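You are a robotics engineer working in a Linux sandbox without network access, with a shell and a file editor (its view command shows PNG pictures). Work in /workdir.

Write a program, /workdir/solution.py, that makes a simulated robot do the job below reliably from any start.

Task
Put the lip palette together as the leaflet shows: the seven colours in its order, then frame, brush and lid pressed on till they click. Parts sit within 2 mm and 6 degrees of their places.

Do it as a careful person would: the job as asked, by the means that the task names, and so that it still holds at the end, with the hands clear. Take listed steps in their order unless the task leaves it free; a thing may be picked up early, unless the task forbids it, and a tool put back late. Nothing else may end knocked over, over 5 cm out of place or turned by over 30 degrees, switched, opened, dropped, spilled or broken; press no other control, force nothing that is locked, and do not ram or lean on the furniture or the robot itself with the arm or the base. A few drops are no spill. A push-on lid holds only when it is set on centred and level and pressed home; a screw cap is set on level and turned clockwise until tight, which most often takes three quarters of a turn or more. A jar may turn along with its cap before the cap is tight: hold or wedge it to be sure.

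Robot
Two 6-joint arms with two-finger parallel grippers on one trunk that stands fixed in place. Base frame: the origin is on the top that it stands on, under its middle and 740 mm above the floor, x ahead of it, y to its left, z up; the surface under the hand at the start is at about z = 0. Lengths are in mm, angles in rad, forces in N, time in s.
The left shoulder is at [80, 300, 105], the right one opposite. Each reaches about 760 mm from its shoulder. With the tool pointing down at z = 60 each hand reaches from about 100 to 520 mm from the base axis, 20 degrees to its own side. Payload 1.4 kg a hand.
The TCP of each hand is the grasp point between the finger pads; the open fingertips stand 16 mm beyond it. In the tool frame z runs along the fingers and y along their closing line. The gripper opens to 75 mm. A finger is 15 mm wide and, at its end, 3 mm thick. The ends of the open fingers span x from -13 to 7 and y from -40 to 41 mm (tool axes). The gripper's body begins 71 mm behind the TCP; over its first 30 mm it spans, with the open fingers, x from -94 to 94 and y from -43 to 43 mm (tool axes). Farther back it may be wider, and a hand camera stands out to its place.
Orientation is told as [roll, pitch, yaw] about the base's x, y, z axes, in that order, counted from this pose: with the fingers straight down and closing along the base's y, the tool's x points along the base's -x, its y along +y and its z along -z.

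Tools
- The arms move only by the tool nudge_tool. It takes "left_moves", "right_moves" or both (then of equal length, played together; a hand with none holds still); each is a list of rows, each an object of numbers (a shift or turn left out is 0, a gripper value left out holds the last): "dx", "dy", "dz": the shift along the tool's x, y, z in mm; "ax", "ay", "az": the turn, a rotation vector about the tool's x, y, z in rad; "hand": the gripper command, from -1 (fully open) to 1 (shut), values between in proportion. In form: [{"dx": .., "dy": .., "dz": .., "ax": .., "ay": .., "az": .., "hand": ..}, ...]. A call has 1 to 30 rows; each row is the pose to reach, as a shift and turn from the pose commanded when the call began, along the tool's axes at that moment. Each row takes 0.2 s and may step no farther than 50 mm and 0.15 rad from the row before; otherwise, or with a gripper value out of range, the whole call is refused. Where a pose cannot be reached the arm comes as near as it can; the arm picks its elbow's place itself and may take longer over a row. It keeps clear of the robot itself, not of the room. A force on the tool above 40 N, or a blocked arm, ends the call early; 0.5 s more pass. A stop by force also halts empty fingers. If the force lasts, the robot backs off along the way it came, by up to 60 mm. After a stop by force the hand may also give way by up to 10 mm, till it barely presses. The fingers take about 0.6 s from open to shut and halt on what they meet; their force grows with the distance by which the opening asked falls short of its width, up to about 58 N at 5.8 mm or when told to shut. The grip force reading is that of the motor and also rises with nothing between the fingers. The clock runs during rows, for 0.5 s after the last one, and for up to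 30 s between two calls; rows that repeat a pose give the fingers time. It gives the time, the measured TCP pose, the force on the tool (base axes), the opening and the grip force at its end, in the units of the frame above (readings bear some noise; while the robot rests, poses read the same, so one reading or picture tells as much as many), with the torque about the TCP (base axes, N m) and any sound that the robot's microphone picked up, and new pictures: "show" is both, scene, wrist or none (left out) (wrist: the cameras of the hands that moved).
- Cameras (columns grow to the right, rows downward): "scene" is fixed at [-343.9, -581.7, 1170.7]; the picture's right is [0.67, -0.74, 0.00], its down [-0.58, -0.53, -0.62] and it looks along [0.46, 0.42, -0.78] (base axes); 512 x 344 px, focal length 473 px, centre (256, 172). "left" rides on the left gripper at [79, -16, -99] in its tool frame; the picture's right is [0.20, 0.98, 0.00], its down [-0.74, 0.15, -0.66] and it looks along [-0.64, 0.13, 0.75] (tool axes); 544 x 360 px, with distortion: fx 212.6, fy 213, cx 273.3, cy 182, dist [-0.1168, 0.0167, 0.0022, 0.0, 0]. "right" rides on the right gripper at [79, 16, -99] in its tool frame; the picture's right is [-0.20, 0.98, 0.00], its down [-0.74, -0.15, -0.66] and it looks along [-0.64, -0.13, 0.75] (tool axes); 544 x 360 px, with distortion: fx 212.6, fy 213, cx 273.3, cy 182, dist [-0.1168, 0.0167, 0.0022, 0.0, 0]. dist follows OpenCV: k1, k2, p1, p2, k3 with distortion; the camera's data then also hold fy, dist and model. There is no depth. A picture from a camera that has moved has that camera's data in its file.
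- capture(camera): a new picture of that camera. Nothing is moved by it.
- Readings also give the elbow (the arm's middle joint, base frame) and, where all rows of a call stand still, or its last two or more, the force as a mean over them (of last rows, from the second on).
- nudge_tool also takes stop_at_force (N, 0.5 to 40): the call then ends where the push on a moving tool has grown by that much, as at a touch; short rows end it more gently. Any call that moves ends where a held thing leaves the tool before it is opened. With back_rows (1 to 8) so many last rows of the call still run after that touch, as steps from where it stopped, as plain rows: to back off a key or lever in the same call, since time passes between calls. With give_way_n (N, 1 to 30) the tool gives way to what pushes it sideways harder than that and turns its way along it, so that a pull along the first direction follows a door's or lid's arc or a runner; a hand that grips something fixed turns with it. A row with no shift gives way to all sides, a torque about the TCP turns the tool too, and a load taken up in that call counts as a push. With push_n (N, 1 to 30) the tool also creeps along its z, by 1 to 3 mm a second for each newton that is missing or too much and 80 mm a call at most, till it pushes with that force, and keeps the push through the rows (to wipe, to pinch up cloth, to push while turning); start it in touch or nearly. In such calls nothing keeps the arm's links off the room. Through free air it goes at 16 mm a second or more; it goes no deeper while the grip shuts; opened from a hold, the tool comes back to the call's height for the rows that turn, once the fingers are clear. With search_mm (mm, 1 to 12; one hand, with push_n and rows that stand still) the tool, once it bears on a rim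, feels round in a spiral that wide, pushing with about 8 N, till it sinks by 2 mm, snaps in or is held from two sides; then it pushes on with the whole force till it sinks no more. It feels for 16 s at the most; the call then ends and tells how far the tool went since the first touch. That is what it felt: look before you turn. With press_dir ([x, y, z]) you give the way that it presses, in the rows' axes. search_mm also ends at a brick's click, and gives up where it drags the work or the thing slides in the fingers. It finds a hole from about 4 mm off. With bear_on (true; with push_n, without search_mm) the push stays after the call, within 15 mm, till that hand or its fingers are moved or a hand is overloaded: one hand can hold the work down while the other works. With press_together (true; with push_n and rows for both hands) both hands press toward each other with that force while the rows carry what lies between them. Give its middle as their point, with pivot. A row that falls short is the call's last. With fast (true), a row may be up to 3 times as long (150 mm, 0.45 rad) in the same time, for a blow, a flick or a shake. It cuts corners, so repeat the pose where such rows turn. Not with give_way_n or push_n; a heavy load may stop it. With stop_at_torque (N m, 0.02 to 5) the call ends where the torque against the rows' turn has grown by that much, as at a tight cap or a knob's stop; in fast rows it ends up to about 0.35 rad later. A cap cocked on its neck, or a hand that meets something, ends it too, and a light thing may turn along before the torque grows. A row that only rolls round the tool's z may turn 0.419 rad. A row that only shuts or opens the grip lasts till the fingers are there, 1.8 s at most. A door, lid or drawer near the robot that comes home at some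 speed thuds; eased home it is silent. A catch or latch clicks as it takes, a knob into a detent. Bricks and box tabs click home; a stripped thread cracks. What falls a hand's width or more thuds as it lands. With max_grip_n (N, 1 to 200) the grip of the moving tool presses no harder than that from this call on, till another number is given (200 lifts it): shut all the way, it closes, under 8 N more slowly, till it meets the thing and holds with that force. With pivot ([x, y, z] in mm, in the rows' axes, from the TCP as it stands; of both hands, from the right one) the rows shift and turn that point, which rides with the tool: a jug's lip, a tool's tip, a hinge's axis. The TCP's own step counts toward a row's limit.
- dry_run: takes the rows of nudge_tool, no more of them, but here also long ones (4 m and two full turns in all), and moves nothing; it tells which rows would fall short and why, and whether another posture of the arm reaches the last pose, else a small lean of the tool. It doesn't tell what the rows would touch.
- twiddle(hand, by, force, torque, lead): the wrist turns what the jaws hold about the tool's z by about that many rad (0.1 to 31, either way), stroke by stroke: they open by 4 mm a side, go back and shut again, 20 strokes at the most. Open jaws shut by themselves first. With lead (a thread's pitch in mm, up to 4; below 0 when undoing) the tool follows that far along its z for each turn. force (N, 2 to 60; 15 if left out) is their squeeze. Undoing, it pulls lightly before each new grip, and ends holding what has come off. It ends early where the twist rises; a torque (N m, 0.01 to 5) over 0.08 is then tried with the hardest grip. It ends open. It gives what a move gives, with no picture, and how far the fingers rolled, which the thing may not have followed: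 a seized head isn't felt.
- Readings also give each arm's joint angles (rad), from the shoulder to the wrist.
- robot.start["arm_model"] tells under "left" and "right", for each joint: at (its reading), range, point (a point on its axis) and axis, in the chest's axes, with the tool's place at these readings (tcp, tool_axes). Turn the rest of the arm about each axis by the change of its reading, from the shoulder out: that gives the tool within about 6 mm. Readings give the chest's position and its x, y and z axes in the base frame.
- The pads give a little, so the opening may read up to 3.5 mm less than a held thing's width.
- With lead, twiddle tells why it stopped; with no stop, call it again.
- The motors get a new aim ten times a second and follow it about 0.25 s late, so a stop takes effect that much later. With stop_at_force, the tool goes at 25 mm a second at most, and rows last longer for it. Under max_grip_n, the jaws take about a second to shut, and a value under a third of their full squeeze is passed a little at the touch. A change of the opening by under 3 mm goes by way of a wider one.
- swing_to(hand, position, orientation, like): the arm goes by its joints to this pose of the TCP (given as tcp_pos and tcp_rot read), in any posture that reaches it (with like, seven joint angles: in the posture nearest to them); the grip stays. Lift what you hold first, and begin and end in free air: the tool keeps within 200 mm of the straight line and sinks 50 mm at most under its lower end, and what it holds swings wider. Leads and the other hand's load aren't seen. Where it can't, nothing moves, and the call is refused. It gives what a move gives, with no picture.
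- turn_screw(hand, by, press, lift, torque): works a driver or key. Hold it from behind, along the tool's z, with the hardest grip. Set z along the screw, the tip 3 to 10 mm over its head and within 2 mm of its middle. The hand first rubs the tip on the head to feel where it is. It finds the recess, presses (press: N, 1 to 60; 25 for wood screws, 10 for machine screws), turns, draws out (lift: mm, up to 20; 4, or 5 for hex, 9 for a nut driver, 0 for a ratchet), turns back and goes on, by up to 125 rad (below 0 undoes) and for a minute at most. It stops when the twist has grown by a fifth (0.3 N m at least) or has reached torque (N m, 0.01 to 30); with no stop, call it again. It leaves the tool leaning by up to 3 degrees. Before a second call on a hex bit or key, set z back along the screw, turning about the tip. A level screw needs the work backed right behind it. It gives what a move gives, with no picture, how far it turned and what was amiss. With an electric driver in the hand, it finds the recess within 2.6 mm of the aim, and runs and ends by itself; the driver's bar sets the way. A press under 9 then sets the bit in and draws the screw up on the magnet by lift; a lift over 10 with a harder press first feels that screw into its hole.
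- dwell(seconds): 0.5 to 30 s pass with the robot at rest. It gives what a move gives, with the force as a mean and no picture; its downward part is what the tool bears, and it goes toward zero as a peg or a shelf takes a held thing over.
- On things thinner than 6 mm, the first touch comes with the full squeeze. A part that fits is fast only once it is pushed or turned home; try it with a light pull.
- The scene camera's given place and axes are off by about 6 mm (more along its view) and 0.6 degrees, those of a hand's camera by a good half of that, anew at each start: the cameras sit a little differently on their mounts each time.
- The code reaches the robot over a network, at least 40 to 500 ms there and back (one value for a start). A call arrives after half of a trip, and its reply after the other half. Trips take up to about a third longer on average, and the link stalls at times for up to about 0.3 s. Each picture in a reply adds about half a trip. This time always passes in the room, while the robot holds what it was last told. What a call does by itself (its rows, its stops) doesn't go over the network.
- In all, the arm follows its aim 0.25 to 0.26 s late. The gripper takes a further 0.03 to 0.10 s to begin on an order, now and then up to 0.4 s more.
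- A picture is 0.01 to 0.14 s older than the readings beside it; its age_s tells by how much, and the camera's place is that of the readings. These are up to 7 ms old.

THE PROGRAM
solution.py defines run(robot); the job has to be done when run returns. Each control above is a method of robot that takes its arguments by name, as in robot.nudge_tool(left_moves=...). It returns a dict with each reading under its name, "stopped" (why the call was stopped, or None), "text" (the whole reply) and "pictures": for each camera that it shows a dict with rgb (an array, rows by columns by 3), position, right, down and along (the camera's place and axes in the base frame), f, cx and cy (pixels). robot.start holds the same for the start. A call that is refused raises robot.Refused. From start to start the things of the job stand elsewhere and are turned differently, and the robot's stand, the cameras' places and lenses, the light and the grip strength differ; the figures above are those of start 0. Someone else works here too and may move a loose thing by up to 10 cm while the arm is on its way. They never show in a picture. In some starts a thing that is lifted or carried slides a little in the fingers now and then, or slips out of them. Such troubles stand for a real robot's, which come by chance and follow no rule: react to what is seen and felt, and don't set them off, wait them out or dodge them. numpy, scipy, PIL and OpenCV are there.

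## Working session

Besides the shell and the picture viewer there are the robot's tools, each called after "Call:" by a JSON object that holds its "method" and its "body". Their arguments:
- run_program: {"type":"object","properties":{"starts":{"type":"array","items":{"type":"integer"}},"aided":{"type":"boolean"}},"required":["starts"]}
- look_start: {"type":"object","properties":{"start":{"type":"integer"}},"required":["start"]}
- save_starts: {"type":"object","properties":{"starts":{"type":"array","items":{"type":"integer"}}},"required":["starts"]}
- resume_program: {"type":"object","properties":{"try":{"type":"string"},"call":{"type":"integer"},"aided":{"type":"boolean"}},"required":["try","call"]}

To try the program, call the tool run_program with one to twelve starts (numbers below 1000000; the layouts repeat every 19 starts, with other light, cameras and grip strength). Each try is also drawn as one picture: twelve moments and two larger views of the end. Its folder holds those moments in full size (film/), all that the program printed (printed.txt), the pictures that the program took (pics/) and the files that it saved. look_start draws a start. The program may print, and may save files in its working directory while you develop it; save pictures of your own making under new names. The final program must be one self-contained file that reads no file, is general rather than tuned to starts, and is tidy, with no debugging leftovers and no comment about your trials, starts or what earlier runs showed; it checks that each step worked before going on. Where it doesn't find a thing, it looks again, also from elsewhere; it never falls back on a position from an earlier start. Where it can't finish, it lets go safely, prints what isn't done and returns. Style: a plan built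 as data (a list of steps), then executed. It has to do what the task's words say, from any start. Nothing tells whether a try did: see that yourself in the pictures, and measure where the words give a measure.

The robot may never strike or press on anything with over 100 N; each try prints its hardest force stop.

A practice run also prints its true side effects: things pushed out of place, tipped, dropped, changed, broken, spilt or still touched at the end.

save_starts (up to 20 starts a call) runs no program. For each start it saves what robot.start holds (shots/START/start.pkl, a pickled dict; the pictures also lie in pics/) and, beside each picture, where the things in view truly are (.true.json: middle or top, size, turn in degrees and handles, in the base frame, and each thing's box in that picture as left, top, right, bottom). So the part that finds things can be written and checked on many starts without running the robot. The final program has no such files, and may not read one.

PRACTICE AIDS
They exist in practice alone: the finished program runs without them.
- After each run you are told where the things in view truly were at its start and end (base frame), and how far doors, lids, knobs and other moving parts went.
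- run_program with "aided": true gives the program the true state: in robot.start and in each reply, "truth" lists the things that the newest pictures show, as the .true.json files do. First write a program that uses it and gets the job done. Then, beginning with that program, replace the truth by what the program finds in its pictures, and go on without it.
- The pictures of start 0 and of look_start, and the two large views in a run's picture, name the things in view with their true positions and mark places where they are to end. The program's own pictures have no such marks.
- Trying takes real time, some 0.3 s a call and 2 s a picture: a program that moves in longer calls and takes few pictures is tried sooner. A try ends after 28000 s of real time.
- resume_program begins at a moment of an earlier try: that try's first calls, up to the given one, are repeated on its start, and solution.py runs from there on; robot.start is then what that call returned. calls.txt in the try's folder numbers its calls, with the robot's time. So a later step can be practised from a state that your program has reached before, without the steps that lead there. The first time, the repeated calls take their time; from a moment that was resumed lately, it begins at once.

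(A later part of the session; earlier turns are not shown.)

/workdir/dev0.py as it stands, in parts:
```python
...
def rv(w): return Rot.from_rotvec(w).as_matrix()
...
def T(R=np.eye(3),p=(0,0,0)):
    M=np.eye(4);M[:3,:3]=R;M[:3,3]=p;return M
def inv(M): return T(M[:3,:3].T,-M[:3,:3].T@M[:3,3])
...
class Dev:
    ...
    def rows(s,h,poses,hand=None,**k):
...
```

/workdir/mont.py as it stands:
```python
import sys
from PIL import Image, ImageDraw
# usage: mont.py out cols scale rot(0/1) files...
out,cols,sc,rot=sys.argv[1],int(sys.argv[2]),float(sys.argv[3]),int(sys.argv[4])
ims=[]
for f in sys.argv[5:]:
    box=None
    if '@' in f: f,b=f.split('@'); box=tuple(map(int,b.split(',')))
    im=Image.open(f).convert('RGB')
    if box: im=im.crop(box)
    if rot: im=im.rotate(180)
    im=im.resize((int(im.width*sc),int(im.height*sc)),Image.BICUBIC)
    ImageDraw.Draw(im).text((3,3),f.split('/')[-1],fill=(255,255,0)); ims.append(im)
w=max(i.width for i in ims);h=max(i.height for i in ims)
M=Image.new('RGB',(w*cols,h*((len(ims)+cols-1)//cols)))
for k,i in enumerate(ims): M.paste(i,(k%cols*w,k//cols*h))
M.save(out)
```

Call:
{"method": "run_program", "body": {"starts": [0], "aided": true}}

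```text
start 0: the program ran to its end; ended at 120 s after 53 calls; force stops 0; side effects: none; picture: runs/005_start0/film.png
truly, at the start (base frame, mm): palette case middle [209.0, -54.0, 5.0], turned -76.0 degrees; beige colour pan middle [297.0, 76.0, 7.0], turned -106.0 degrees; gold colour pan middle [376.0, 403.0, 7.0], turned -178.0 degrees; orange colour pan middle [173.0, 171.0, 7.0], turned 100.0 degrees; pink colour pan middle [247.0, 303.0, 12.0], turned -124.0 degrees; red colour pan middle [371.0, 328.0, 12.0], turned 93.0 degrees; purple colour pan middle [427.0, 168.0, 12.0], turned 134.0 degrees; brown colour pan middle [343.0, 185.0, 12.0], turned -1.0 degrees; palette frame middle [275.0, -318.0, 15.0], turned -96.0 degrees; lip brush middle [438.0, -334.0, 19.0], turned -96.0 degrees; clear palette lid middle [364.0, -327.0, 13.0], turned -96.0 degrees; cover tray middle [351.0, -325.0, 10.0], turned -96.0 degrees; refill tray middle [345.0, 235.0, 5.0], turned -90.0 degrees; palette leaflet middle [595.0, 39.0, 133.0], turned -89.0 degrees
truly, at the end (base frame, mm): palette case middle [209.0, -54.0, 5.0], turned -76.0 degrees; orange colour pan middle [173.0, 171.0, 7.0], turned 100.0 degrees; pink colour pan middle [247.0, 303.0, 12.0], turned -124.0 degrees; red colour pan middle [371.0, 328.0, 12.0], turned 93.0 degrees; purple colour pan middle [427.0, 168.0, 12.0], turned 134.0 degrees; palette frame middle [275.0, -318.0, 15.0], turned -96.0 degrees; lip brush middle [438.0, -334.0, 19.0], turned -96.0 degrees; clear palette lid middle [364.0, -327.0, 13.0], turned -96.0 degrees; cover tray middle [351.0, -325.0, 10.0], turned -96.0 degrees; refill tray middle [345.0, 235.0, 5.0], turned -90.0 degrees; palette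 leaflet middle [595.0, 39.0, 133.0], turned -89.0 degrees
0.2] 74.7 None 69.9 []
34 right [ 364. -327.   60.] err [-1.1  1.4 -0.8] [-0. -2. 10.] dq [ 5. -6.  9. -6.  0. -5.] [-4.3, -0.1, -0.4] 74.7 None 73.6 []
35 right [ 364. -327.   55.] err [ 0.  -0.9  0.6] [-1. -6. -6.] dq [-3. -6.  4. -6.  2.  3.] [2.5, 0.1, 0.6] 74.7 None 76.0 []
36 right [ 390. -327.   55.] err [-1.6 -1.6  0.5] [-2. -5. -3.] dq [ -3. -11.  12.  -6.   2.  -2.] [0.1, -0.8, -0.1] 74.7 None 78.4 []
37 right [ 364. -300.   55.] err [-0.5 -0.2 -1. ] [  0.   4. -10.] dq [-1.  4. -1. -0. -2. 10.] [5.1, 0.9, 0.6] 74.7 None 82.0 []
38 right [ 438. -334.   55.] err [-1.6  1.1  1.1] [-3. -5. -4.] dq [  2. -12.  13.  -7.   2.   6.] [-5.4, -0.1, -0.7] 74.7 None 83.7 []
39 right [ 438. -334.   50.] err [-0.7  1.4  0.3] [-2. -1.  5.] dq [ 5. -5.  5. -2.  2. -0.] [2.9, 0.1, -0.1] 74.7 None 86.0 []
40 right [ 455. -334.   45.] err [0.1 0.7 1.1] [-0. -4.  6.] dq [ 3. -2. -1.  0.  0. -3.] [-7.4, 0.5, -1.5] 74.7 None 88.6 []
41 right [ 350. -300.  110.] err [ 0.2 -1.4 -0.1] [-2.  0. -3.] dq [-3.  0. -4.  1.  2. -0.] [3.9, 0.6, 1.0] 74.7 None 90.5 []
swing [350.9, 249.7, 100.0] [-0.002, 0.009, -0.002] 91.9
43 left [370. 185.  50.] err [-3.6  0.  -0.7] [-2. 11.  0.] dq [-0. -5. 12.  2. -5.  2.] [-2.9, 0.3, 0.6] 74.8 None 93.4 []
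44 left [343. 185.  35.] err [-0.1  1.8 -2.4] [ 0.  7. -2.] dq [-6.  6.  3. -3. -2. -6.] [4.7, -0.8, 0.4] 74.8 None 94.6 []
45 left [343. 185.  40.] err [ 1.1  1.5 -0.4] [-2.  2.  6.] dq [-8.  4. -4.  1. -4. -2.] [2.8, -1.0, 0.6] 74.8 None 97.2 []
46 left [343. 185.  35.] err [-0.2  0.8 -1. ] [-0.  4.  6.] dq [-2.  3.  1. -0. -2.  2.] [2.2, -0.8, 0.5] 74.8 None 99.6 []
47 left [330.  76.  30.] err [0.5 0.2 0.1] [-7.  1. -2.] dq [-5. -5.  6. -6. -9. -5.] [1.4, -0.8, 0.4] 74.8 None 103.3 []
48 left [297.  76.  30.] err [-0.6 -0.1  0.7] [-1. -3. -1.] dq [ 1. -4.  5. -2.  2.  0.] [-3.4, 3.0, -0.9] 74.8 None 105.4 []
49 left [297.  76.  30.] err [ 0.3  0.8 -0.9] [6. 6. 4.] dq [-3.  7. -6.  6.  0.  1.] [-2.2, 3.1, -0.6] 74.8 None 109.1 []
50 left [250. -30.  70.] err [-0.7  1.2  3.6] [-3.  1. -0.] dq [ -0. -10.  -1.   7.  -4.  -0.] [-2.6, 6.1, -1.3] 74.8 None 111.2 []
51 left [215. -50.  45.] err [ 1.  -2.6  3.8] [-5.  1. -0.] dq [ -1.   2. -23.  15.  -4.  -1.] [0.7, 0.0, 0.7] 74.8 None 112.7 []
52 left [250. -50.  60.] err [ 0.1 -1.5 -3. ] [-2. -0. -7.] dq [ 3.  6.  1. -9.  0. -6.] [0.9, -3.1, -0.4] 74.8 None 115.4 []
53 left [180. -50.  60.] err [ 0.8  0.7 -1.4] [ 6. -1.  3.] dq [-1.  5. -2.  3.  3.  2.] [0.5, -2.1, -0.7] 74.8 None 119.7 []
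```

```bash
cd /workdir; cat > vis0.py <<'E'
import numpy as np,cv2,pickle
from dev0 import *
class Cam:
    def __init__(s,p):
        s.rgb=p['rgb'];s.f=np.array([p['f'],p.get('fy',p['f'])]);s.c=np.array([p['cx'],p['cy']]);s.k=np.array(p.get('dist',np.zeros(5)))
        s.T=T(Rot.from_matrix(np.array([p['right'],p['down'],p['along']]).T).as_matrix(),p['position'])
    def pix(s,X):
        x=X[...,0]/X[...,2];y=X[...,1]/X[...,2];r=x*x+y*y;k1,k2,p1,p2,k3=s.k
        g=1+r*(k1+r*(k2+r*k3))
        return np.stack([x*g+2*p1*x*y+p2*(r+2*x*x),y*g+p1*(r+2*y*y)+2*p2*x*y],-1)*s.f+s.c
    def proj(s,X,M=None):
        M=inv(s.T) if M is None else M
        return s.pix(np.asarray(X,float)@M[:3,:3].T+M[:3,3])
    def rect(s,M,xr,yr,z,res=4):
        xs=np.arange(xr[0],xr[1],1/res);ys=np.arange(yr[1],yr[0],-1/res)
        X,Y=np.meshgrid(xs,ys);uv=s.proj(np.stack([X,Y,X*0+z],-1),M).astype(np.float32)
        return cv2.remap(s.rgb,uv[...,0],uv[...,1],cv2.INTER_CUBIC)
def obj(x,y,z,deg): return T(rv([0,0,np.radians(deg)]),(x,y,z))
def pics(run):
    L=pickle.load(open(run+'/log.pkl','rb'));out={}
    for i,r in enumerate(L):
        for h,p in r.get('pictures',{}).items():
            if i and h!='scene': c=Cam(p);c.h=h;c.r=r;out[i]=c
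    return L,out
def save(n,im): cv2.imwrite(n,im[...,::-1])
E
python3 -c "
from vis0 import *
L,C=pics('runs/005_start0');print(list(C))
O=obj(209,-54,0,-76)
ims=[]
for i in (2,3,7,8,19,22,50,52):
    im=C[i].rect(inv(C[i].T)@O,(-125,125),(-45,45),9,3).copy()
    cv2.rectangle(im,(23*3,16*3),(227*3,74*3),(255,255,0),1);cv2.putText(im,str(i),(5,20),0,.6,(255,255,0));ims.append(im)
save('tmp/a.png',np.hstack([np.vstack(ims[:4]),np.vstack(ims[4:])]))
"
```

```text
[2, 3, 4, 5, 6, 7, 8, 9, 10, 11, 12, 13, 14, 15, 16, 17, 18, 19, 20, 21, 22, 23, 24, 25, 26, 27, 28, 29, 30, 31, 32, 33, 34, 35, 36, 37, 38, 39, 40, 43, 44, 45, 46, 47, 48, 49, 50, 51, 52, 53]
```

View /workdir/tmp/a.png

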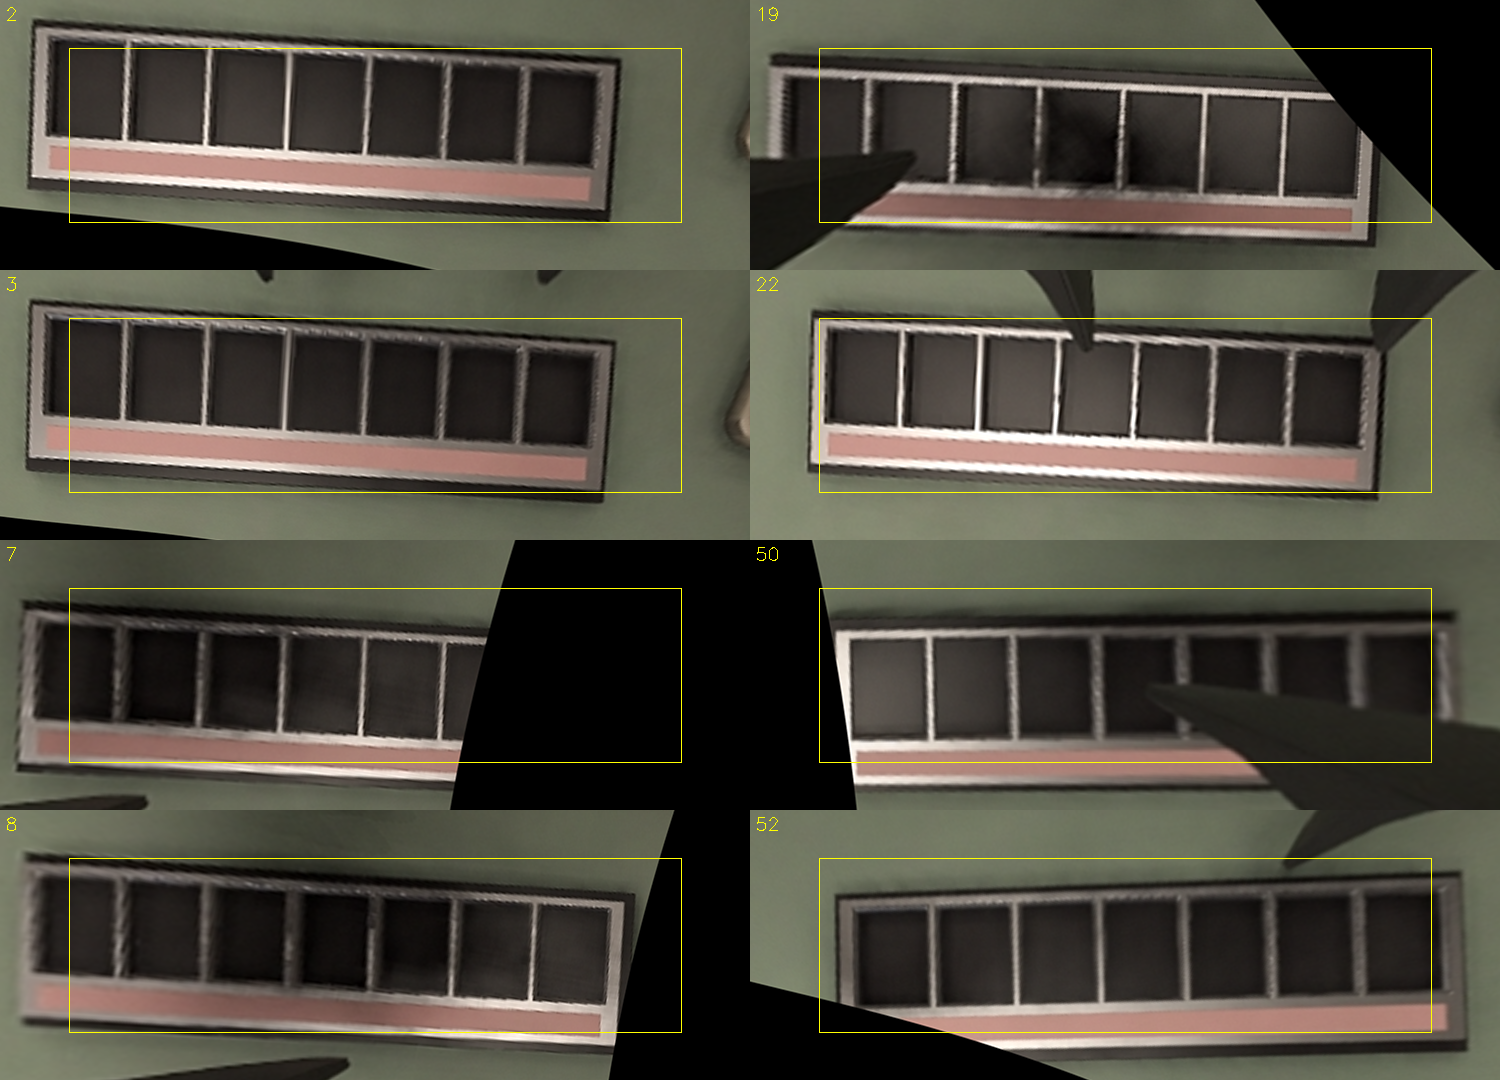

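```bash
cd /workdir; python3 -c "
from vis0 import *
L,C=pics('runs/005_start0')
import os;os.makedirs('tmp/r5',exist_ok=True)
for i in C: save(f'tmp/r5/{i}.png',C[i].rgb[::-1,::-1])
"; python3 mont.py tmp/a.png 3 1 0 tmp/r5/{8,21,28,29,31,33,34,35,38,44,46,47}.png
```

```text
(no output)
```

View /workdir/tmp/a.png

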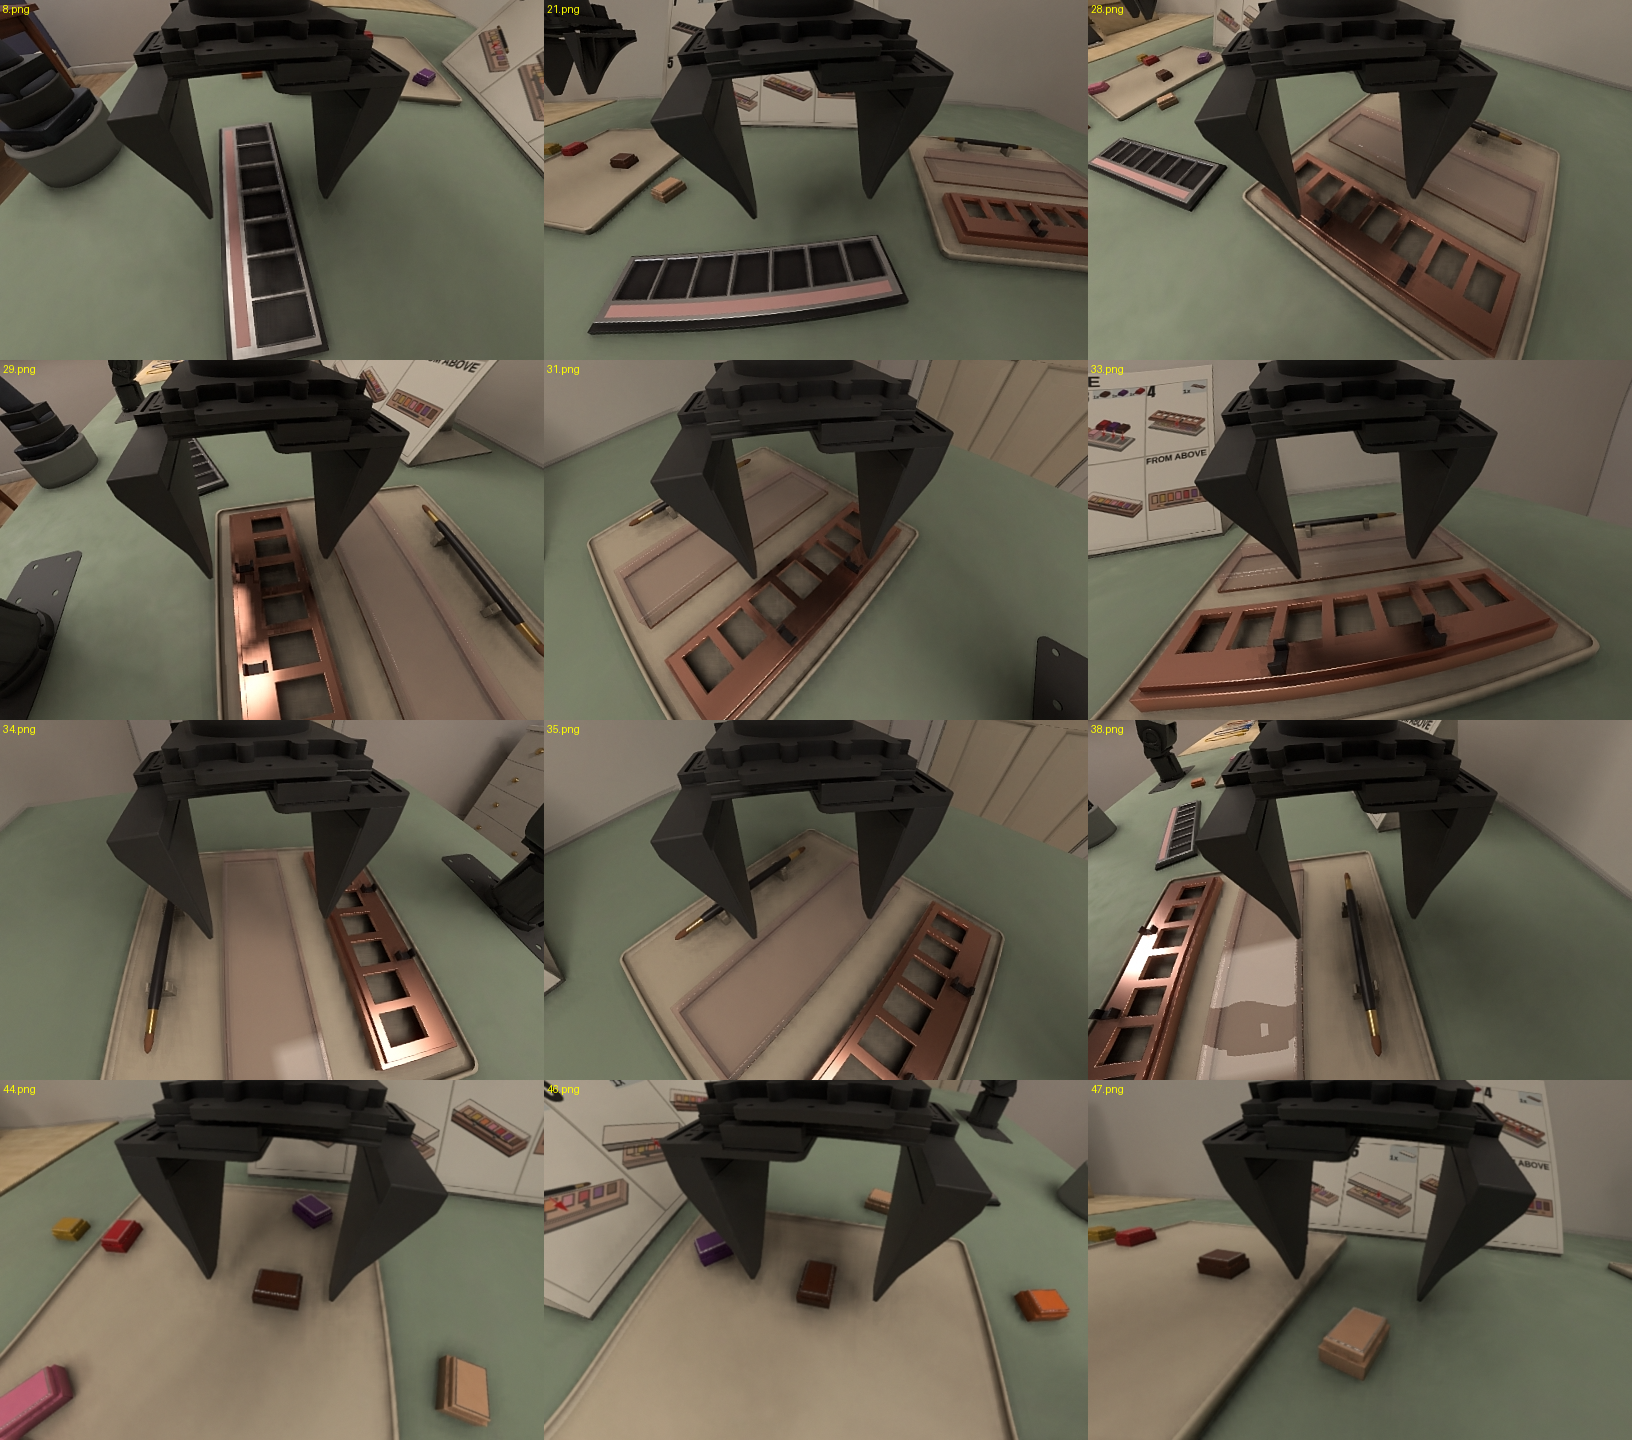

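```bash
cd /workdir; python3 mont.py tmp/a.png 3 4 0 tmp/r5/47.png@200,210,330,310 tmp/r5/44.png@400,250,530,350 tmp/r5/8.png@205,260,335,360 tmp/r5/21.png@30,245,160,345 tmp/r5/21.png@260,220,390,320 tmp/r5/33.png@30,255,160,355 tmp/r5/33.png@290,220,420,320 tmp/r5/29.png@130,260,260,360 tmp/r5/38.png@210,245,340,345
```

```text
(no output)
```

View /workdir/tmp/a.png

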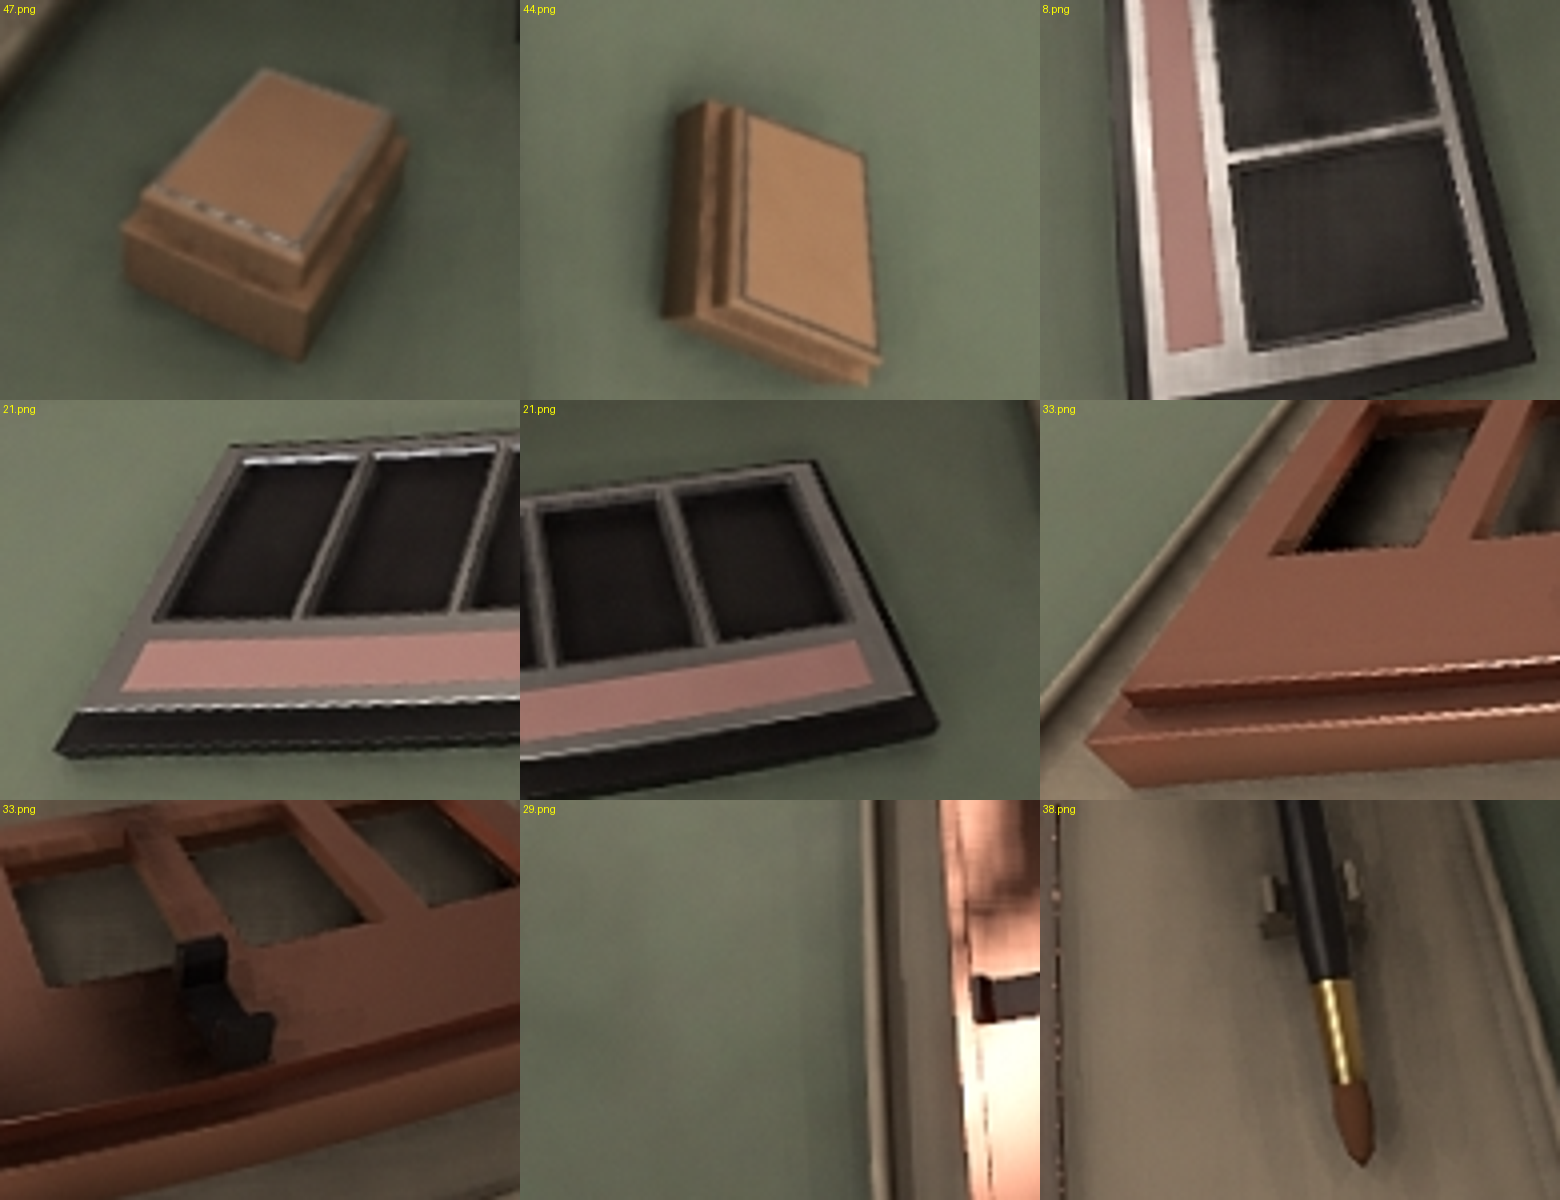

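```bash
cd /workdir
cat > trk0.py <<'E'
from vis0 import *
from scipy.optimize import least_squares
def prep(c):
    l=np.log(c.rgb.astype(np.float32)+12)
    c.F=np.dstack([l.mean(2),3*(l[...,0]-l[...,1])])
    c.G=np.dstack([np.sqrt(c.rgb.astype(np.float32).mean(2))/4,3*(l[...,0]-l[...,1])])
    c.mask=None
def samp(F,uv):
    sh=uv.shape[:-1];u=uv.reshape(-1,sh[-1],2).astype(np.float32)
    return cv2.remap(F,u[...,0],u[...,1],cv2.INTER_LINEAR,borderMode=cv2.BORDER_REPLICATE).reshape(sh+F.shape[2:])
class Mod:
    def __init__(s): s.X=[];s.t=[];s.n=[];s.ch=[];s.tag=[];s.boxes=[];s.face=[]
    def line(s,a,b,n,cnt,ch,tag,face=(0,0,1)):
        a=np.array(a,float);b=np.array(b,float)
        for i in range(cnt):
            s.X.append(a+(b-a)*(i+.5)/cnt if cnt<3 else a+(b-a)*(0.15*min(1,30/np.linalg.norm(b-a))+(1-.3*min(1,30/np.linalg.norm(b-a)))*i/(cnt-1)));s.t.append((b-a)/np.linalg.norm(b-a));s.n.append(n);s.ch.append(ch);s.tag.append(tag);s.face.append(face)
    def rect(s,x0,x1,y0,y1,z,nx,ny,ch,tag,side=0):
        # n points to the side where the channel is higher (ch sign), side: +1 only if camera outside, -1 only if inside
        for a,b,n,c in (((x0,y0),(x1,y0),(0,-1,0),nx),((x0,y1),(x1,y1),(0,1,0),nx),((x0,y0),(x0,y1),(-1,0,0),ny),((x1,y0),(x1,y1),(1,0,0),ny)):
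            s.line((*a,z),(*b,z),n,c,ch,tag,np.array(n)*side if side else (0,0,1))
    def done(s):
        for k in('X','t','n','ch','face'): setattr(s,k,np.array(getattr(s,k),float))
        s.tag=np.array(s.tag);return s
    def visible(s,M):
        e=inv(M)[:3,3];d=e-s.X;ok=(d*s.face).sum(1)>0
        for lo,hi in s.boxes:
            t0=(np.array(lo)-s.X)/d;t1=(np.array(hi)-s.X)/d
            ok&=~(np.minimum(np.maximum(t0,t1).min(1),1)>np.maximum(np.minimum(t0,t1).max(1),0)+1e-3)
        return ok
def geom(c,M,m):
    uv=c.proj(m.X,M);t=c.proj(m.X+m.t*.1,M)-uv;t/=np.linalg.norm(t,axis=1)[:,None]
    n=np.c_[-t[:,1],t[:,0]];n*=np.sign(((c.proj(m.X+m.n*.1,M)-uv)*n).sum(1))[:,None]
    Xc=m.X@M[:3,:3].T+M[:3,3]
    ok=m.visible(M)&(Xc[:,2]>20)&(np.hypot(Xc[:,0],Xc[:,1])<1.9*Xc[:,2])&(uv>4).all(1)&(uv<[539,355]).all(1)
    if c.mask is not None: ok&=samp(c.mask,uv[None])[0]<.5
    return uv,t,n,ok
def measure(c,M,m,reach,thr=.06):
    uv,t,n,ok=geom(c,M,m);s=np.arange(-reach-1,reach+1.01,.5)
    pr=sum(samp(c.G,uv[:,None]+n[:,None]*s[:,None]+t[:,None]*k) for k in(-1.5,-.5,.5,1.5))/4
    g=pr[:,2:]-pr[:,:-2];s=s[1:-1]
    a=(g*m.ch[:,None]).sum(2);free=~m.ch.any(1);a[free]=np.linalg.norm(g[free],axis=2)
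    pk=(a[:,1:-1]>=a[:,2:])&(a[:,1:-1]>=a[:,:-2])
    sc=np.where(pk,a[:,1:-1]*np.exp(-.7*(s[1:-1]/reach)**2),-1);j=sc.argmax(1)+1;i=np.arange(len(j))
    l,z,r=a[i,j-1],a[i,j],a[i,j+1];off=s[j]+.25*(l-r)/np.minimum(l+r-2*z,-1e-6)
    ok&=sc.max(1)>thr
    return ok,n,uv+n*off[:,None],off
def pert(M,x): return M@T(rv(x[3:]),x[:3])
def fit(c,M,m,reaches=(6,4,3,2,2),sig=(30,30,30,.2,.2,.2)):
    M0=M;x=np.zeros(6)
    for r in reaches:
        ok,n,q,off=measure(c,M,m,r)
        f=lambda x:np.r_[((c.proj(m.X[ok],pert(M0,x))-q[ok])*n[ok]).sum(1),x/sig*.3]
        x=least_squares(f,x,loss='cauchy',f_scale=r/5,x_scale=[1,1,1,.01,.01,.01],max_nfev=10).x;M=pert(M0,x)
    res=f(x)[:-6]
    return M,(np.abs(res)<.7).sum()/max(1,geom(c,M,m)[3].sum()),ok.sum()
def draw(c,M,m,sc=2,im=None):
    im=cv2.resize(c.rgb,None,fx=sc,fy=sc,interpolation=cv2.INTER_CUBIC) if im is None else im
    uv,t,n,ok=geom(c,M,m)
    for p,d in zip(uv[ok],t[ok]): cv2.line(im,tuple((((p-d*1.2)+.5)*sc*16-8).astype(int)),tuple((((p+d*1.2)+.5)*sc*16-8).astype(int)),(0,255,255),1,cv2.LINE_AA,4)
    return im
def gmask(c):
    g=(c.rgb.max(2)<70).astype(np.uint8);return g
E
cat > t2.py <<'E'
from trk0 import *
L,C=pics('runs/005_start0')
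# gripper mask for the open hand: pixels that never change
for h in('left','right'):
    A=np.array([c.rgb for c in C.values() if c.h==h]).astype(float)
    mk=cv2.dilate(cv2.morphologyEx((np.percentile(A.max(3),85,axis=0)<85).astype(np.uint8),cv2.MORPH_OPEN,np.ones((3,3))),np.ones((7,7))).astype(np.float32)
    for c in C.values():
        if c.h==h: prep(c);c.mask=mk
g0=dict(hb=3,Lt=99,Wt=26,zt=9,Ls=93,s0=-22,s1=-13.5,pitch=27,wx=12.3,y0=-10,y1=23.5,zf=7,fx=12,f0=-9.5,f1=23,zs=9)
def case(g):
    m=Mod();zt=g['zt']
    m.rect(-g['Ls'],g['Ls'],g['s0'],g['s1'],zt,24,3,(0,-1),'strip')
    m.rect(-g['Lt'],g['Lt'],-g['Wt'],g['Wt'],zt,20,6,(-1,0),'top')
    m.rect(-102,102,-29,29,0,20,6,(1,0),'basenear',1)
    m.rect(-102,102,-29,29,g['hb'],20,6,(1,0),'basefar',-1)
    for i in range(7):
        x=(i-3)*g['pitch']
        m.rect(x-g['wx'],x+g['wx'],g['y0'],g['y1'],g['zs'],3,4,(1,0),'wellnear',1)
        m.rect(x-g['fx'],x+g['fx'],g['f0'],g['f1'],g['zf'],3,4,(1,0),'wellfar',-1)
    m.boxes=[((-g['Lt'],-g['Wt'],0),(g['Lt'],g['Wt'],min(6.5,zt-2.5)))]
    return m.done()
if __name__=='__main__':
    m=case(g0);O=obj(209,-54,0,-76);rng=np.random.default_rng(0);Ms={}
    for i in list(range(2,27))+[50,51,52,53]:
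        c=C[i];best=None
        for k in range(14):
            d=obj(209,-54,0,-76)@(obj(-19,0,-4,-3) if c.h=='right' else obj(10,-6,0,1))@obj(*(rng.normal(size=4)*[6,4,3,1]*(k>0)))
            M,qu,n=fit(c,inv(c.T)@d,m,(10,8,5,3,2))
            if best is None or qu>best[1]: best=M,qu,n
            if qu>.7: break
        Ms[i]=best[0];print(i,round(best[1],2),best[2],end='; ')
    pickle.dump(Ms,open('tmp/Ms.pkl','wb'))
E
time python3 t2.py
```

```text
2 0.71 245; 3 0.59 244; 4 0.66 247; 5 0.66 237; 6 0.65 201; 7 0.56 178; 8 0.59 235; 9 0.68 246; 10 0.59 192; 11 0.65 171; 12 0.58 234; 13 0.62 246; 14 0.58 237; 15 0.65 198; 16 0.56 234; 17 0.59 231; 18 0.57 232; 19 0.62 203; 20 0.72 182; 21 0.66 240; 22 0.63 244; 23 0.67 170; 24 0.68 245; 25 0.61 240; 26 0.7 195; 50 0.63 170; 51 0.62 193; 52 0.64 213; 53 0.62 190; 
real	0m43.618s
user	0m42.310s
sys	0m1.037s
```

```bash
cd /workdir; cat > ba.py <<'E'
from trk0 import *
def geomfit(C,Ms,build,g0,free,rounds=(3,2.5,2,1.5,1.5),sigg=2.):
    g=dict(g0);Ms=dict(Ms)
    for reach in rounds:
        m=build(g);ids=list(Ms);ms={i:measure(C[i],Ms[i],m,reach) for i in ids}
        dX=[(build({**g,k:g[k]+.01}).X-m.X)/.01 for k in free];x=np.zeros(len(free)+6*len(ids))
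        for it in range(6):
            X=m.X+sum(a*b for a,b in zip(x,dX));rows=[];rs=[];tags=[]
            for a,i in enumerate(ids):
                ok,n,q,_=ms[i];o=len(free)+6*a;xp=x[o:o+6]
                f=lambda X,xp:((C[i].proj(X[ok],pert(Ms[i],xp))-q[ok])*n[ok]).sum(1)
                r=f(X,xp);Jm=np.zeros((len(r),len(x)))
                for k in range(len(free)): Jm[:,k]=(f(X+dX[k]*.01,xp)-r)/.01
                for k in range(6): Jm[:,o+k]=(f(X,xp+np.eye(6)[k]*1e-4)-r)/1e-4
                rows.append(Jm);rs.append(r);tags.append(m.tag[ok])
            Jm=np.vstack(rows);r=np.concatenate(rs);w=1/(1+(r/(reach/5))**2)/.3**2
            Pm=np.diag(np.r_[np.ones(len(free))/sigg**2,np.tile([1e-2]*3+[1e2]*3,len(ids))])
            x=x-np.linalg.solve(Jm.T@(Jm*w[:,None])+Pm,Jm.T@(w*r)+Pm@x)
        for k,v in zip(free,x): g[k]+=v
        for a,i in enumerate(ids): Ms[i]=pert(Ms[i],x[len(free)+6*a:][:6])
    tags=np.concatenate(tags)
    print({k:round(float(v),2) for k,v in g.items()})
    for t in sorted(set(tags)): e=r[tags==t];print('  ',t,len(e),'med',round(np.median(e),2),'mad',round(1.48*np.median(np.abs(e-np.median(e))),2))
    return g,Ms
E
cat > t3.py <<'E'
from t2 import *
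from ba import *
Ms=pickle.load(open('tmp/Ms.pkl','rb'))
g,Ms=geomfit(C,Ms,case,g0,[k for k in g0],rounds=(4,3,3,2.5,2,2,1.5,1.5))
pickle.dump((g,Ms),open('tmp/Ms2.pkl','wb'))
m=case(g)
save('tmp/a.png',np.hstack([draw(C[21],Ms[21],m,4)[80:560,700:2100][::-1,::-1],draw(C[8],Ms[8],m,4)[0:480,820:1320][::-1,::-1]]))
O=obj(209,-54,0,-76)
for i in Ms:
    c=C[i];h=c.h;Tr=T(rpy(c.r[h+'_tcp_rot']),c.r[h+'_tcp_pos']);Tt=O@inv(Ms[i])@inv(c.T)@Tr
    print(i,np.round(Tr[:3,3]),np.round(Tt[:3,3]-Tr[:3,3],1),np.round(np.degrees(lg(Tt[:3,:3]@Tr[:3,:3].T)),2),np.round(np.array(c.r[h+'_joint angles'])[J],2))
E
time python3 t3.py
```

```text
{'hb': 2.14, 'Lt': 97.77, 'Wt': 24.98, 'zt': 6.97, 'Ls': 92.0, 's0': -21.98, 's1': -14.06, 'pitch': 26.98, 'wx': 12.73, 'y0': -10.85, 'y1': 22.36, 'zf': 6.46, 'fx': 12.67, 'f0': -10.83, 'f1': 22.3, 'zs': 7.47}
   basefar 948 med -0.0 mad 0.21
   basenear 265 med 0.0 mad 0.18
   strip 1367 med -0.01 mad 0.25
   top 1274 med -0.0 mad 0.19
   wellfar 1544 med 0.03 mad 0.29
   wellnear 991 med 0.02 mad 0.26
2 [257. -63.  81.] [  1.6 -11.9   0.8] [-2.18  1.44  3.13] [0.8  0.29 1.66 1.19 1.57 0.56]
3 [242. -54.  49.] [  3.4 -13.4   0.2] [-2.35  1.54  2.99] [0.85 0.3  1.79 1.05 1.57 0.61]
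4 [ 250. -100.   61.] [  1.4 -10.7   0.6] [-2.09  1.58  3.22] [0.74 0.18 1.88 1.08 1.57 0.5 ]
5 [228.   1.  60.] [  4.5 -13.6  -1. ] [-2.45  0.44  2.98] [0.97 0.42 1.58 1.14 1.57 0.73]
6 [240. -31.  59.] [  7.1 -13.6   0.1] [-2.31  0.91  2.91] [ 0.98  0.4   1.61  1.14  1.57 -0.01]
7 [201.   1.  68.] [ 11.2 -12.9  -1.7] [-2.61  0.23  2.99] [ 1.21  0.39  1.59  1.17  1.57 -0.6 ]
8 [213. -51.  47.] [  8.6 -12.   -1.1] [-2.51  0.46  3.28] [ 1.12  0.25  1.86  1.04  1.57 -0.69]
9 [ 229. -111.   45.] [  6.7 -11.1  -0.3] [-2.29  0.79  3.31] [ 0.97  0.09  2.05  1.    1.57 -0.84]
10 [217. -53.  46.] [ 3.6 13.8 -0.9] [-2.17  0.33  3.07] [ 1.1   0.24  1.87  1.03  1.57 -0.7 ]
11 [250. -50.  46.] [  7.8 -11.3   0.1] [-2.28  0.76  3.19] [ 1.02  0.3   1.79  1.04  1.57 -0.79]
12 [216. -51.  43.] [  9.3 -12.7  -1. ] [-2.68  0.63  3.15] [ 1.11  0.26  1.87  1.02  1.57 -0.7 ]
13 [215. -53.  78.] [  9.2 -11.9  -1.2] [-2.31  0.51  3.12] [ 1.11  0.22  1.77  1.16  1.57 -0.7 ]
14 [214. -52.  47.] [  9.5 -13.1  -0.5] [-2.51  0.46  3.04] [ 1.11  0.23  1.87  1.02  1.57 -0.7 ]
15 [214. -51.  45.] [  8.3 -12.6  -0.5] [-2.31  0.48  3.37] [ 1.08  0.27  1.84  1.03  1.57 -0.43]
16 [215. -50.  43.] [  9.9 -12.6  -1.3] [-2.54  0.59  2.93] [ 1.11  0.26  1.86  1.03  1.57 -0.7 ]
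17 [214. -49.  43.] [ 10.6 -11.6  -1.6] [-2.46  0.68  2.97] [ 1.15  0.22  1.92  1.02  1.57 -1.04]
18 [215. -49.  45.] [  9.  -11.5  -0.9] [-2.41  0.56  3.35] [ 1.12  0.25  1.86  1.02  1.57 -0.7 ]
19 [180. -48.  70.] [ 11.1 -10.7  -3.1] [-2.95  0.68  2.88] [ 1.28  0.06  1.98  1.1   1.57 -1.41]
20 [240. -60.  70.] [ 7.2 -8.7  3.3] [-1.81  1.13  2.96] [ 1.    0.56  1.42  1.45  1.64 -0.21]
21 [240. -80.  69.] [  0.2 -13.5  -3.5] [-3.37  0.66  3.22] [ 0.9  -0.02  2.05  0.87  1.74  0.63]
22 [239. -80.  61.] [ 4.9 -8.8  4.5] [-0.47  0.97  2.78] [0.72 0.54 1.54 1.42 1.4  0.44]
23 [ 230. -100.   61.] [ -1.2 -10.4  -0.7] [-1.88  1.58  3.03] [0.7  0.03 2.05 1.06 1.57 1.3 ]
24 [248. -63.  60.] [  0.8 -12.4  -1.9] [-1.81  0.68  3.1 ] [0.69 0.16 1.94 0.9  1.31 0.47]
25 [249. -61.  60.] [  4.5 -11.1   2.5] [-2.37  2.05  2.7 ] [0.93 0.46 1.55 1.32 1.8  0.72]
26 [280. -58. 118.] [  1.5 -11.1   0.6] [-2.21  1.46  3.06] [0.77 0.36 1.43 1.36 1.57 0.52]
50 [249. -29.  74.] [ 7.3  2.3 -6.7] [ 0.96 -0.94 -0.46] [ 1.08  0.6   1.24  1.29  1.57 -0.25]
51 [216. -53.  49.] [ 6.9  1.6 -8.3] [ 2.99 -2.26 -0.85] [ 1.17  0.64  1.29  1.22  1.57 -0.16]
52 [250. -52.  57.] [ 6.7  3.6 -8.7] [ 2.7  -1.24 -1.28] [1.   0.65 1.23 1.26 1.57 0.7 ]
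53 [181. -49.  59.] [ 3.5  1.9 -8.7] [ 1.94 -2.26 -0.62] [ 1.34  0.49  1.47  1.18  1.57 -0.96]
real	0m11.954s
user	0m17.139s
sys	0m0.646s
```

View /workdir/tmp/a.png

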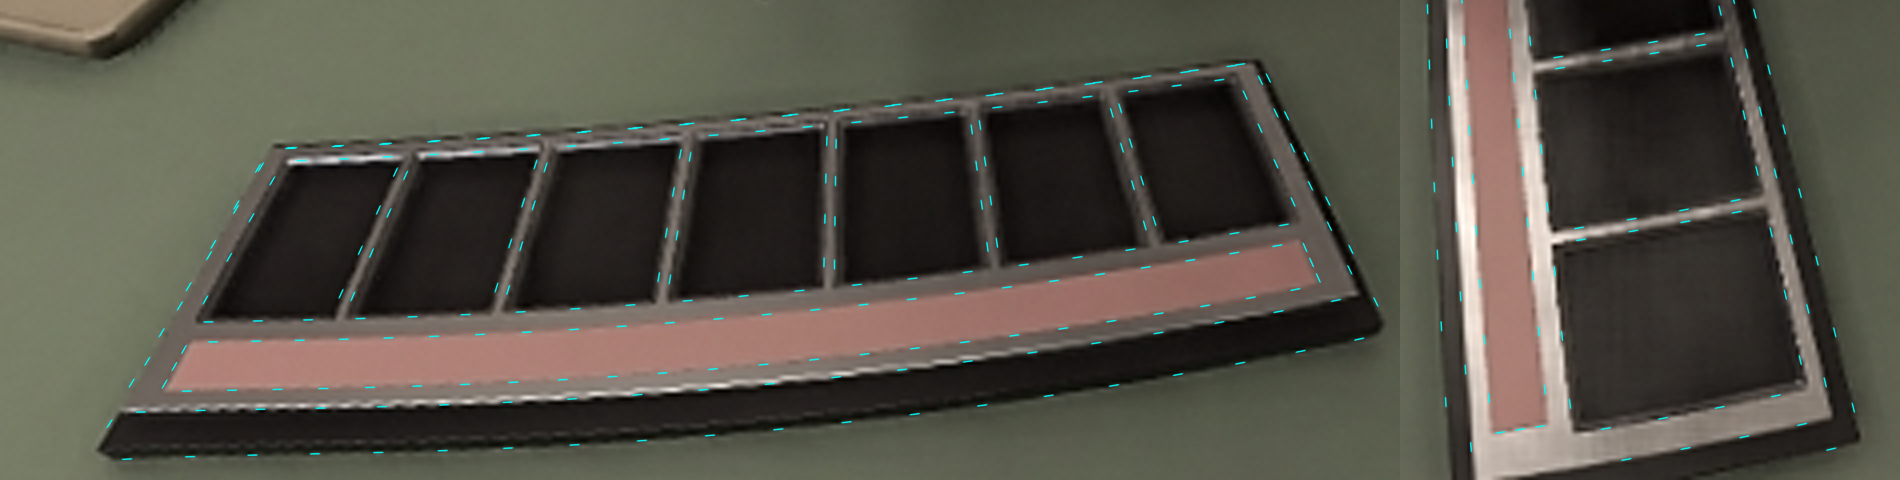

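```bash
cd /workdir
cat > t4.py <<'E'
from t2 import *
g,Ms=pickle.load(open('tmp/Ms2.pkl','rb'))
h='right';K=Kin(L[0],h);ids=[i for i in Ms if C[i].h==h and i!=10]
Tr={i:T(rpy(C[i].r[h+'_tcp_rot']),C[i].r[h+'_tcp_pos']) for i in ids}
q={i:K.ik(Tr[i],np.array(C[i].r[h+'_joint angles'])[J]) for i in ids}
mounts=[inv(Tr[i])@C[i].T for i in ids];Mt=mounts[0]
print(np.mean(mounts,0),np.std(mounts,0).max(0))
qm=np.mean(list(q.values()),0)
prev={i:np.sign(np.round((q[i]-np.array(L[i-1][h+'_joint angles'])[J])/0.01)) for i in ids}
def run(use):
    def res(x,pr=True):
        O=obj(209+x[0],-54+x[1],x[2],-76+x[3]);out=[]
        for i in ids:
            dq=x[4:10]+x[16:22]*(q[i]-qm)*('lin' in use)+x[22:28]*prev[i]*('back' in use)
            Tp=K.fk(q[i]+dq);Tt=O@inv(Ms[i])@inv(pert(Mt,x[10:16]))
            out+=list(Tt[:3,3]-Tp[:3,3])+list(lg(Tt[:3,:3]@Tp[:3,:3].T)*200)
        return np.r_[out,.3*x/np.r_[.5,.5,1,.4,[.05]*6,2,2,2,.005,.005,.005,[.03]*6,[.005]*6]] if pr else np.array(out).reshape(-1,6)
    x=least_squares(res,np.zeros(28),x_scale='jac').x
    print(use,'rms',res(x,False).std(0),'\n obj',x[:4],'dq',np.degrees(x[4:10]),'mount',x[10:13],np.degrees(x[13:16]),'\n lin',x[16:22],'back',np.degrees(x[22:28]))
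run([]);run(['lin']);run(['back']);run(['lin','back'])
E
python3 t4.py
```

```text
[[ -0.202  -0.739  -0.643  79.031]
 [  0.979  -0.152  -0.133  16.056]
 [  0.001  -0.656   0.754 -99.557]
 [  0.      0.      0.      1.   ]] [0.001 0.001 0.001 0.318]
[] rms [0.684 0.719 1.01  0.619 0.949 0.718] 
 obj [-2.977 -3.961  4.836 -1.556] dq [-1.706 -0.076  0.771  1.797  0.681 -3.165] mount [ 0.049  1.736 -5.54 ] [-0.006  0.001 -0.051] 
 lin [0. 0. 0. 0. 0. 0.] back [0. 0. 0. 0. 0. 0.]
['lin'] rms [0.605 0.59  1.011 0.545 0.855 0.739] 
 obj [-1.067 -0.884  4.521 -1.428] dq [-1.675  0.593  0.092  1.787  0.66  -3.267] mount [ 0.26   2.743 -5.402] [ 0.025 -0.028 -0.072] 
 lin [-0.024 -0.018 -0.001 -0.004  0.002  0.005] back [0. 0. 0. 0. 0. 0.]
['back'] rms [0.477 0.522 0.955 0.547 0.839 0.601] 
 obj [-2.031 -2.317  5.053 -1.694] dq [-1.666  0.319  0.17   1.984  0.664 -3.009] mount [-0.123  1.504 -5.622] [ 0.003 -0.029 -0.045] 
 lin [ 0.  0.  0.  0.  0. -0.] back [-0.152 -0.098  0.035 -0.034 -0.028 -0.045]
['lin', 'back'] rms [0.465 0.439 0.926 0.515 0.839 0.587] 
 obj [-0.913 -0.542  4.831 -1.574] dq [-1.648  0.718 -0.28   2.026  0.653 -3.113] mount [ 0.019  1.865 -5.431] [ 0.018 -0.051 -0.065] 
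 lin [-0.013 -0.009  0.003 -0.003  0.007  0.004] back [-0.132 -0.087  0.014 -0.002 -0.072 -0.089]
```

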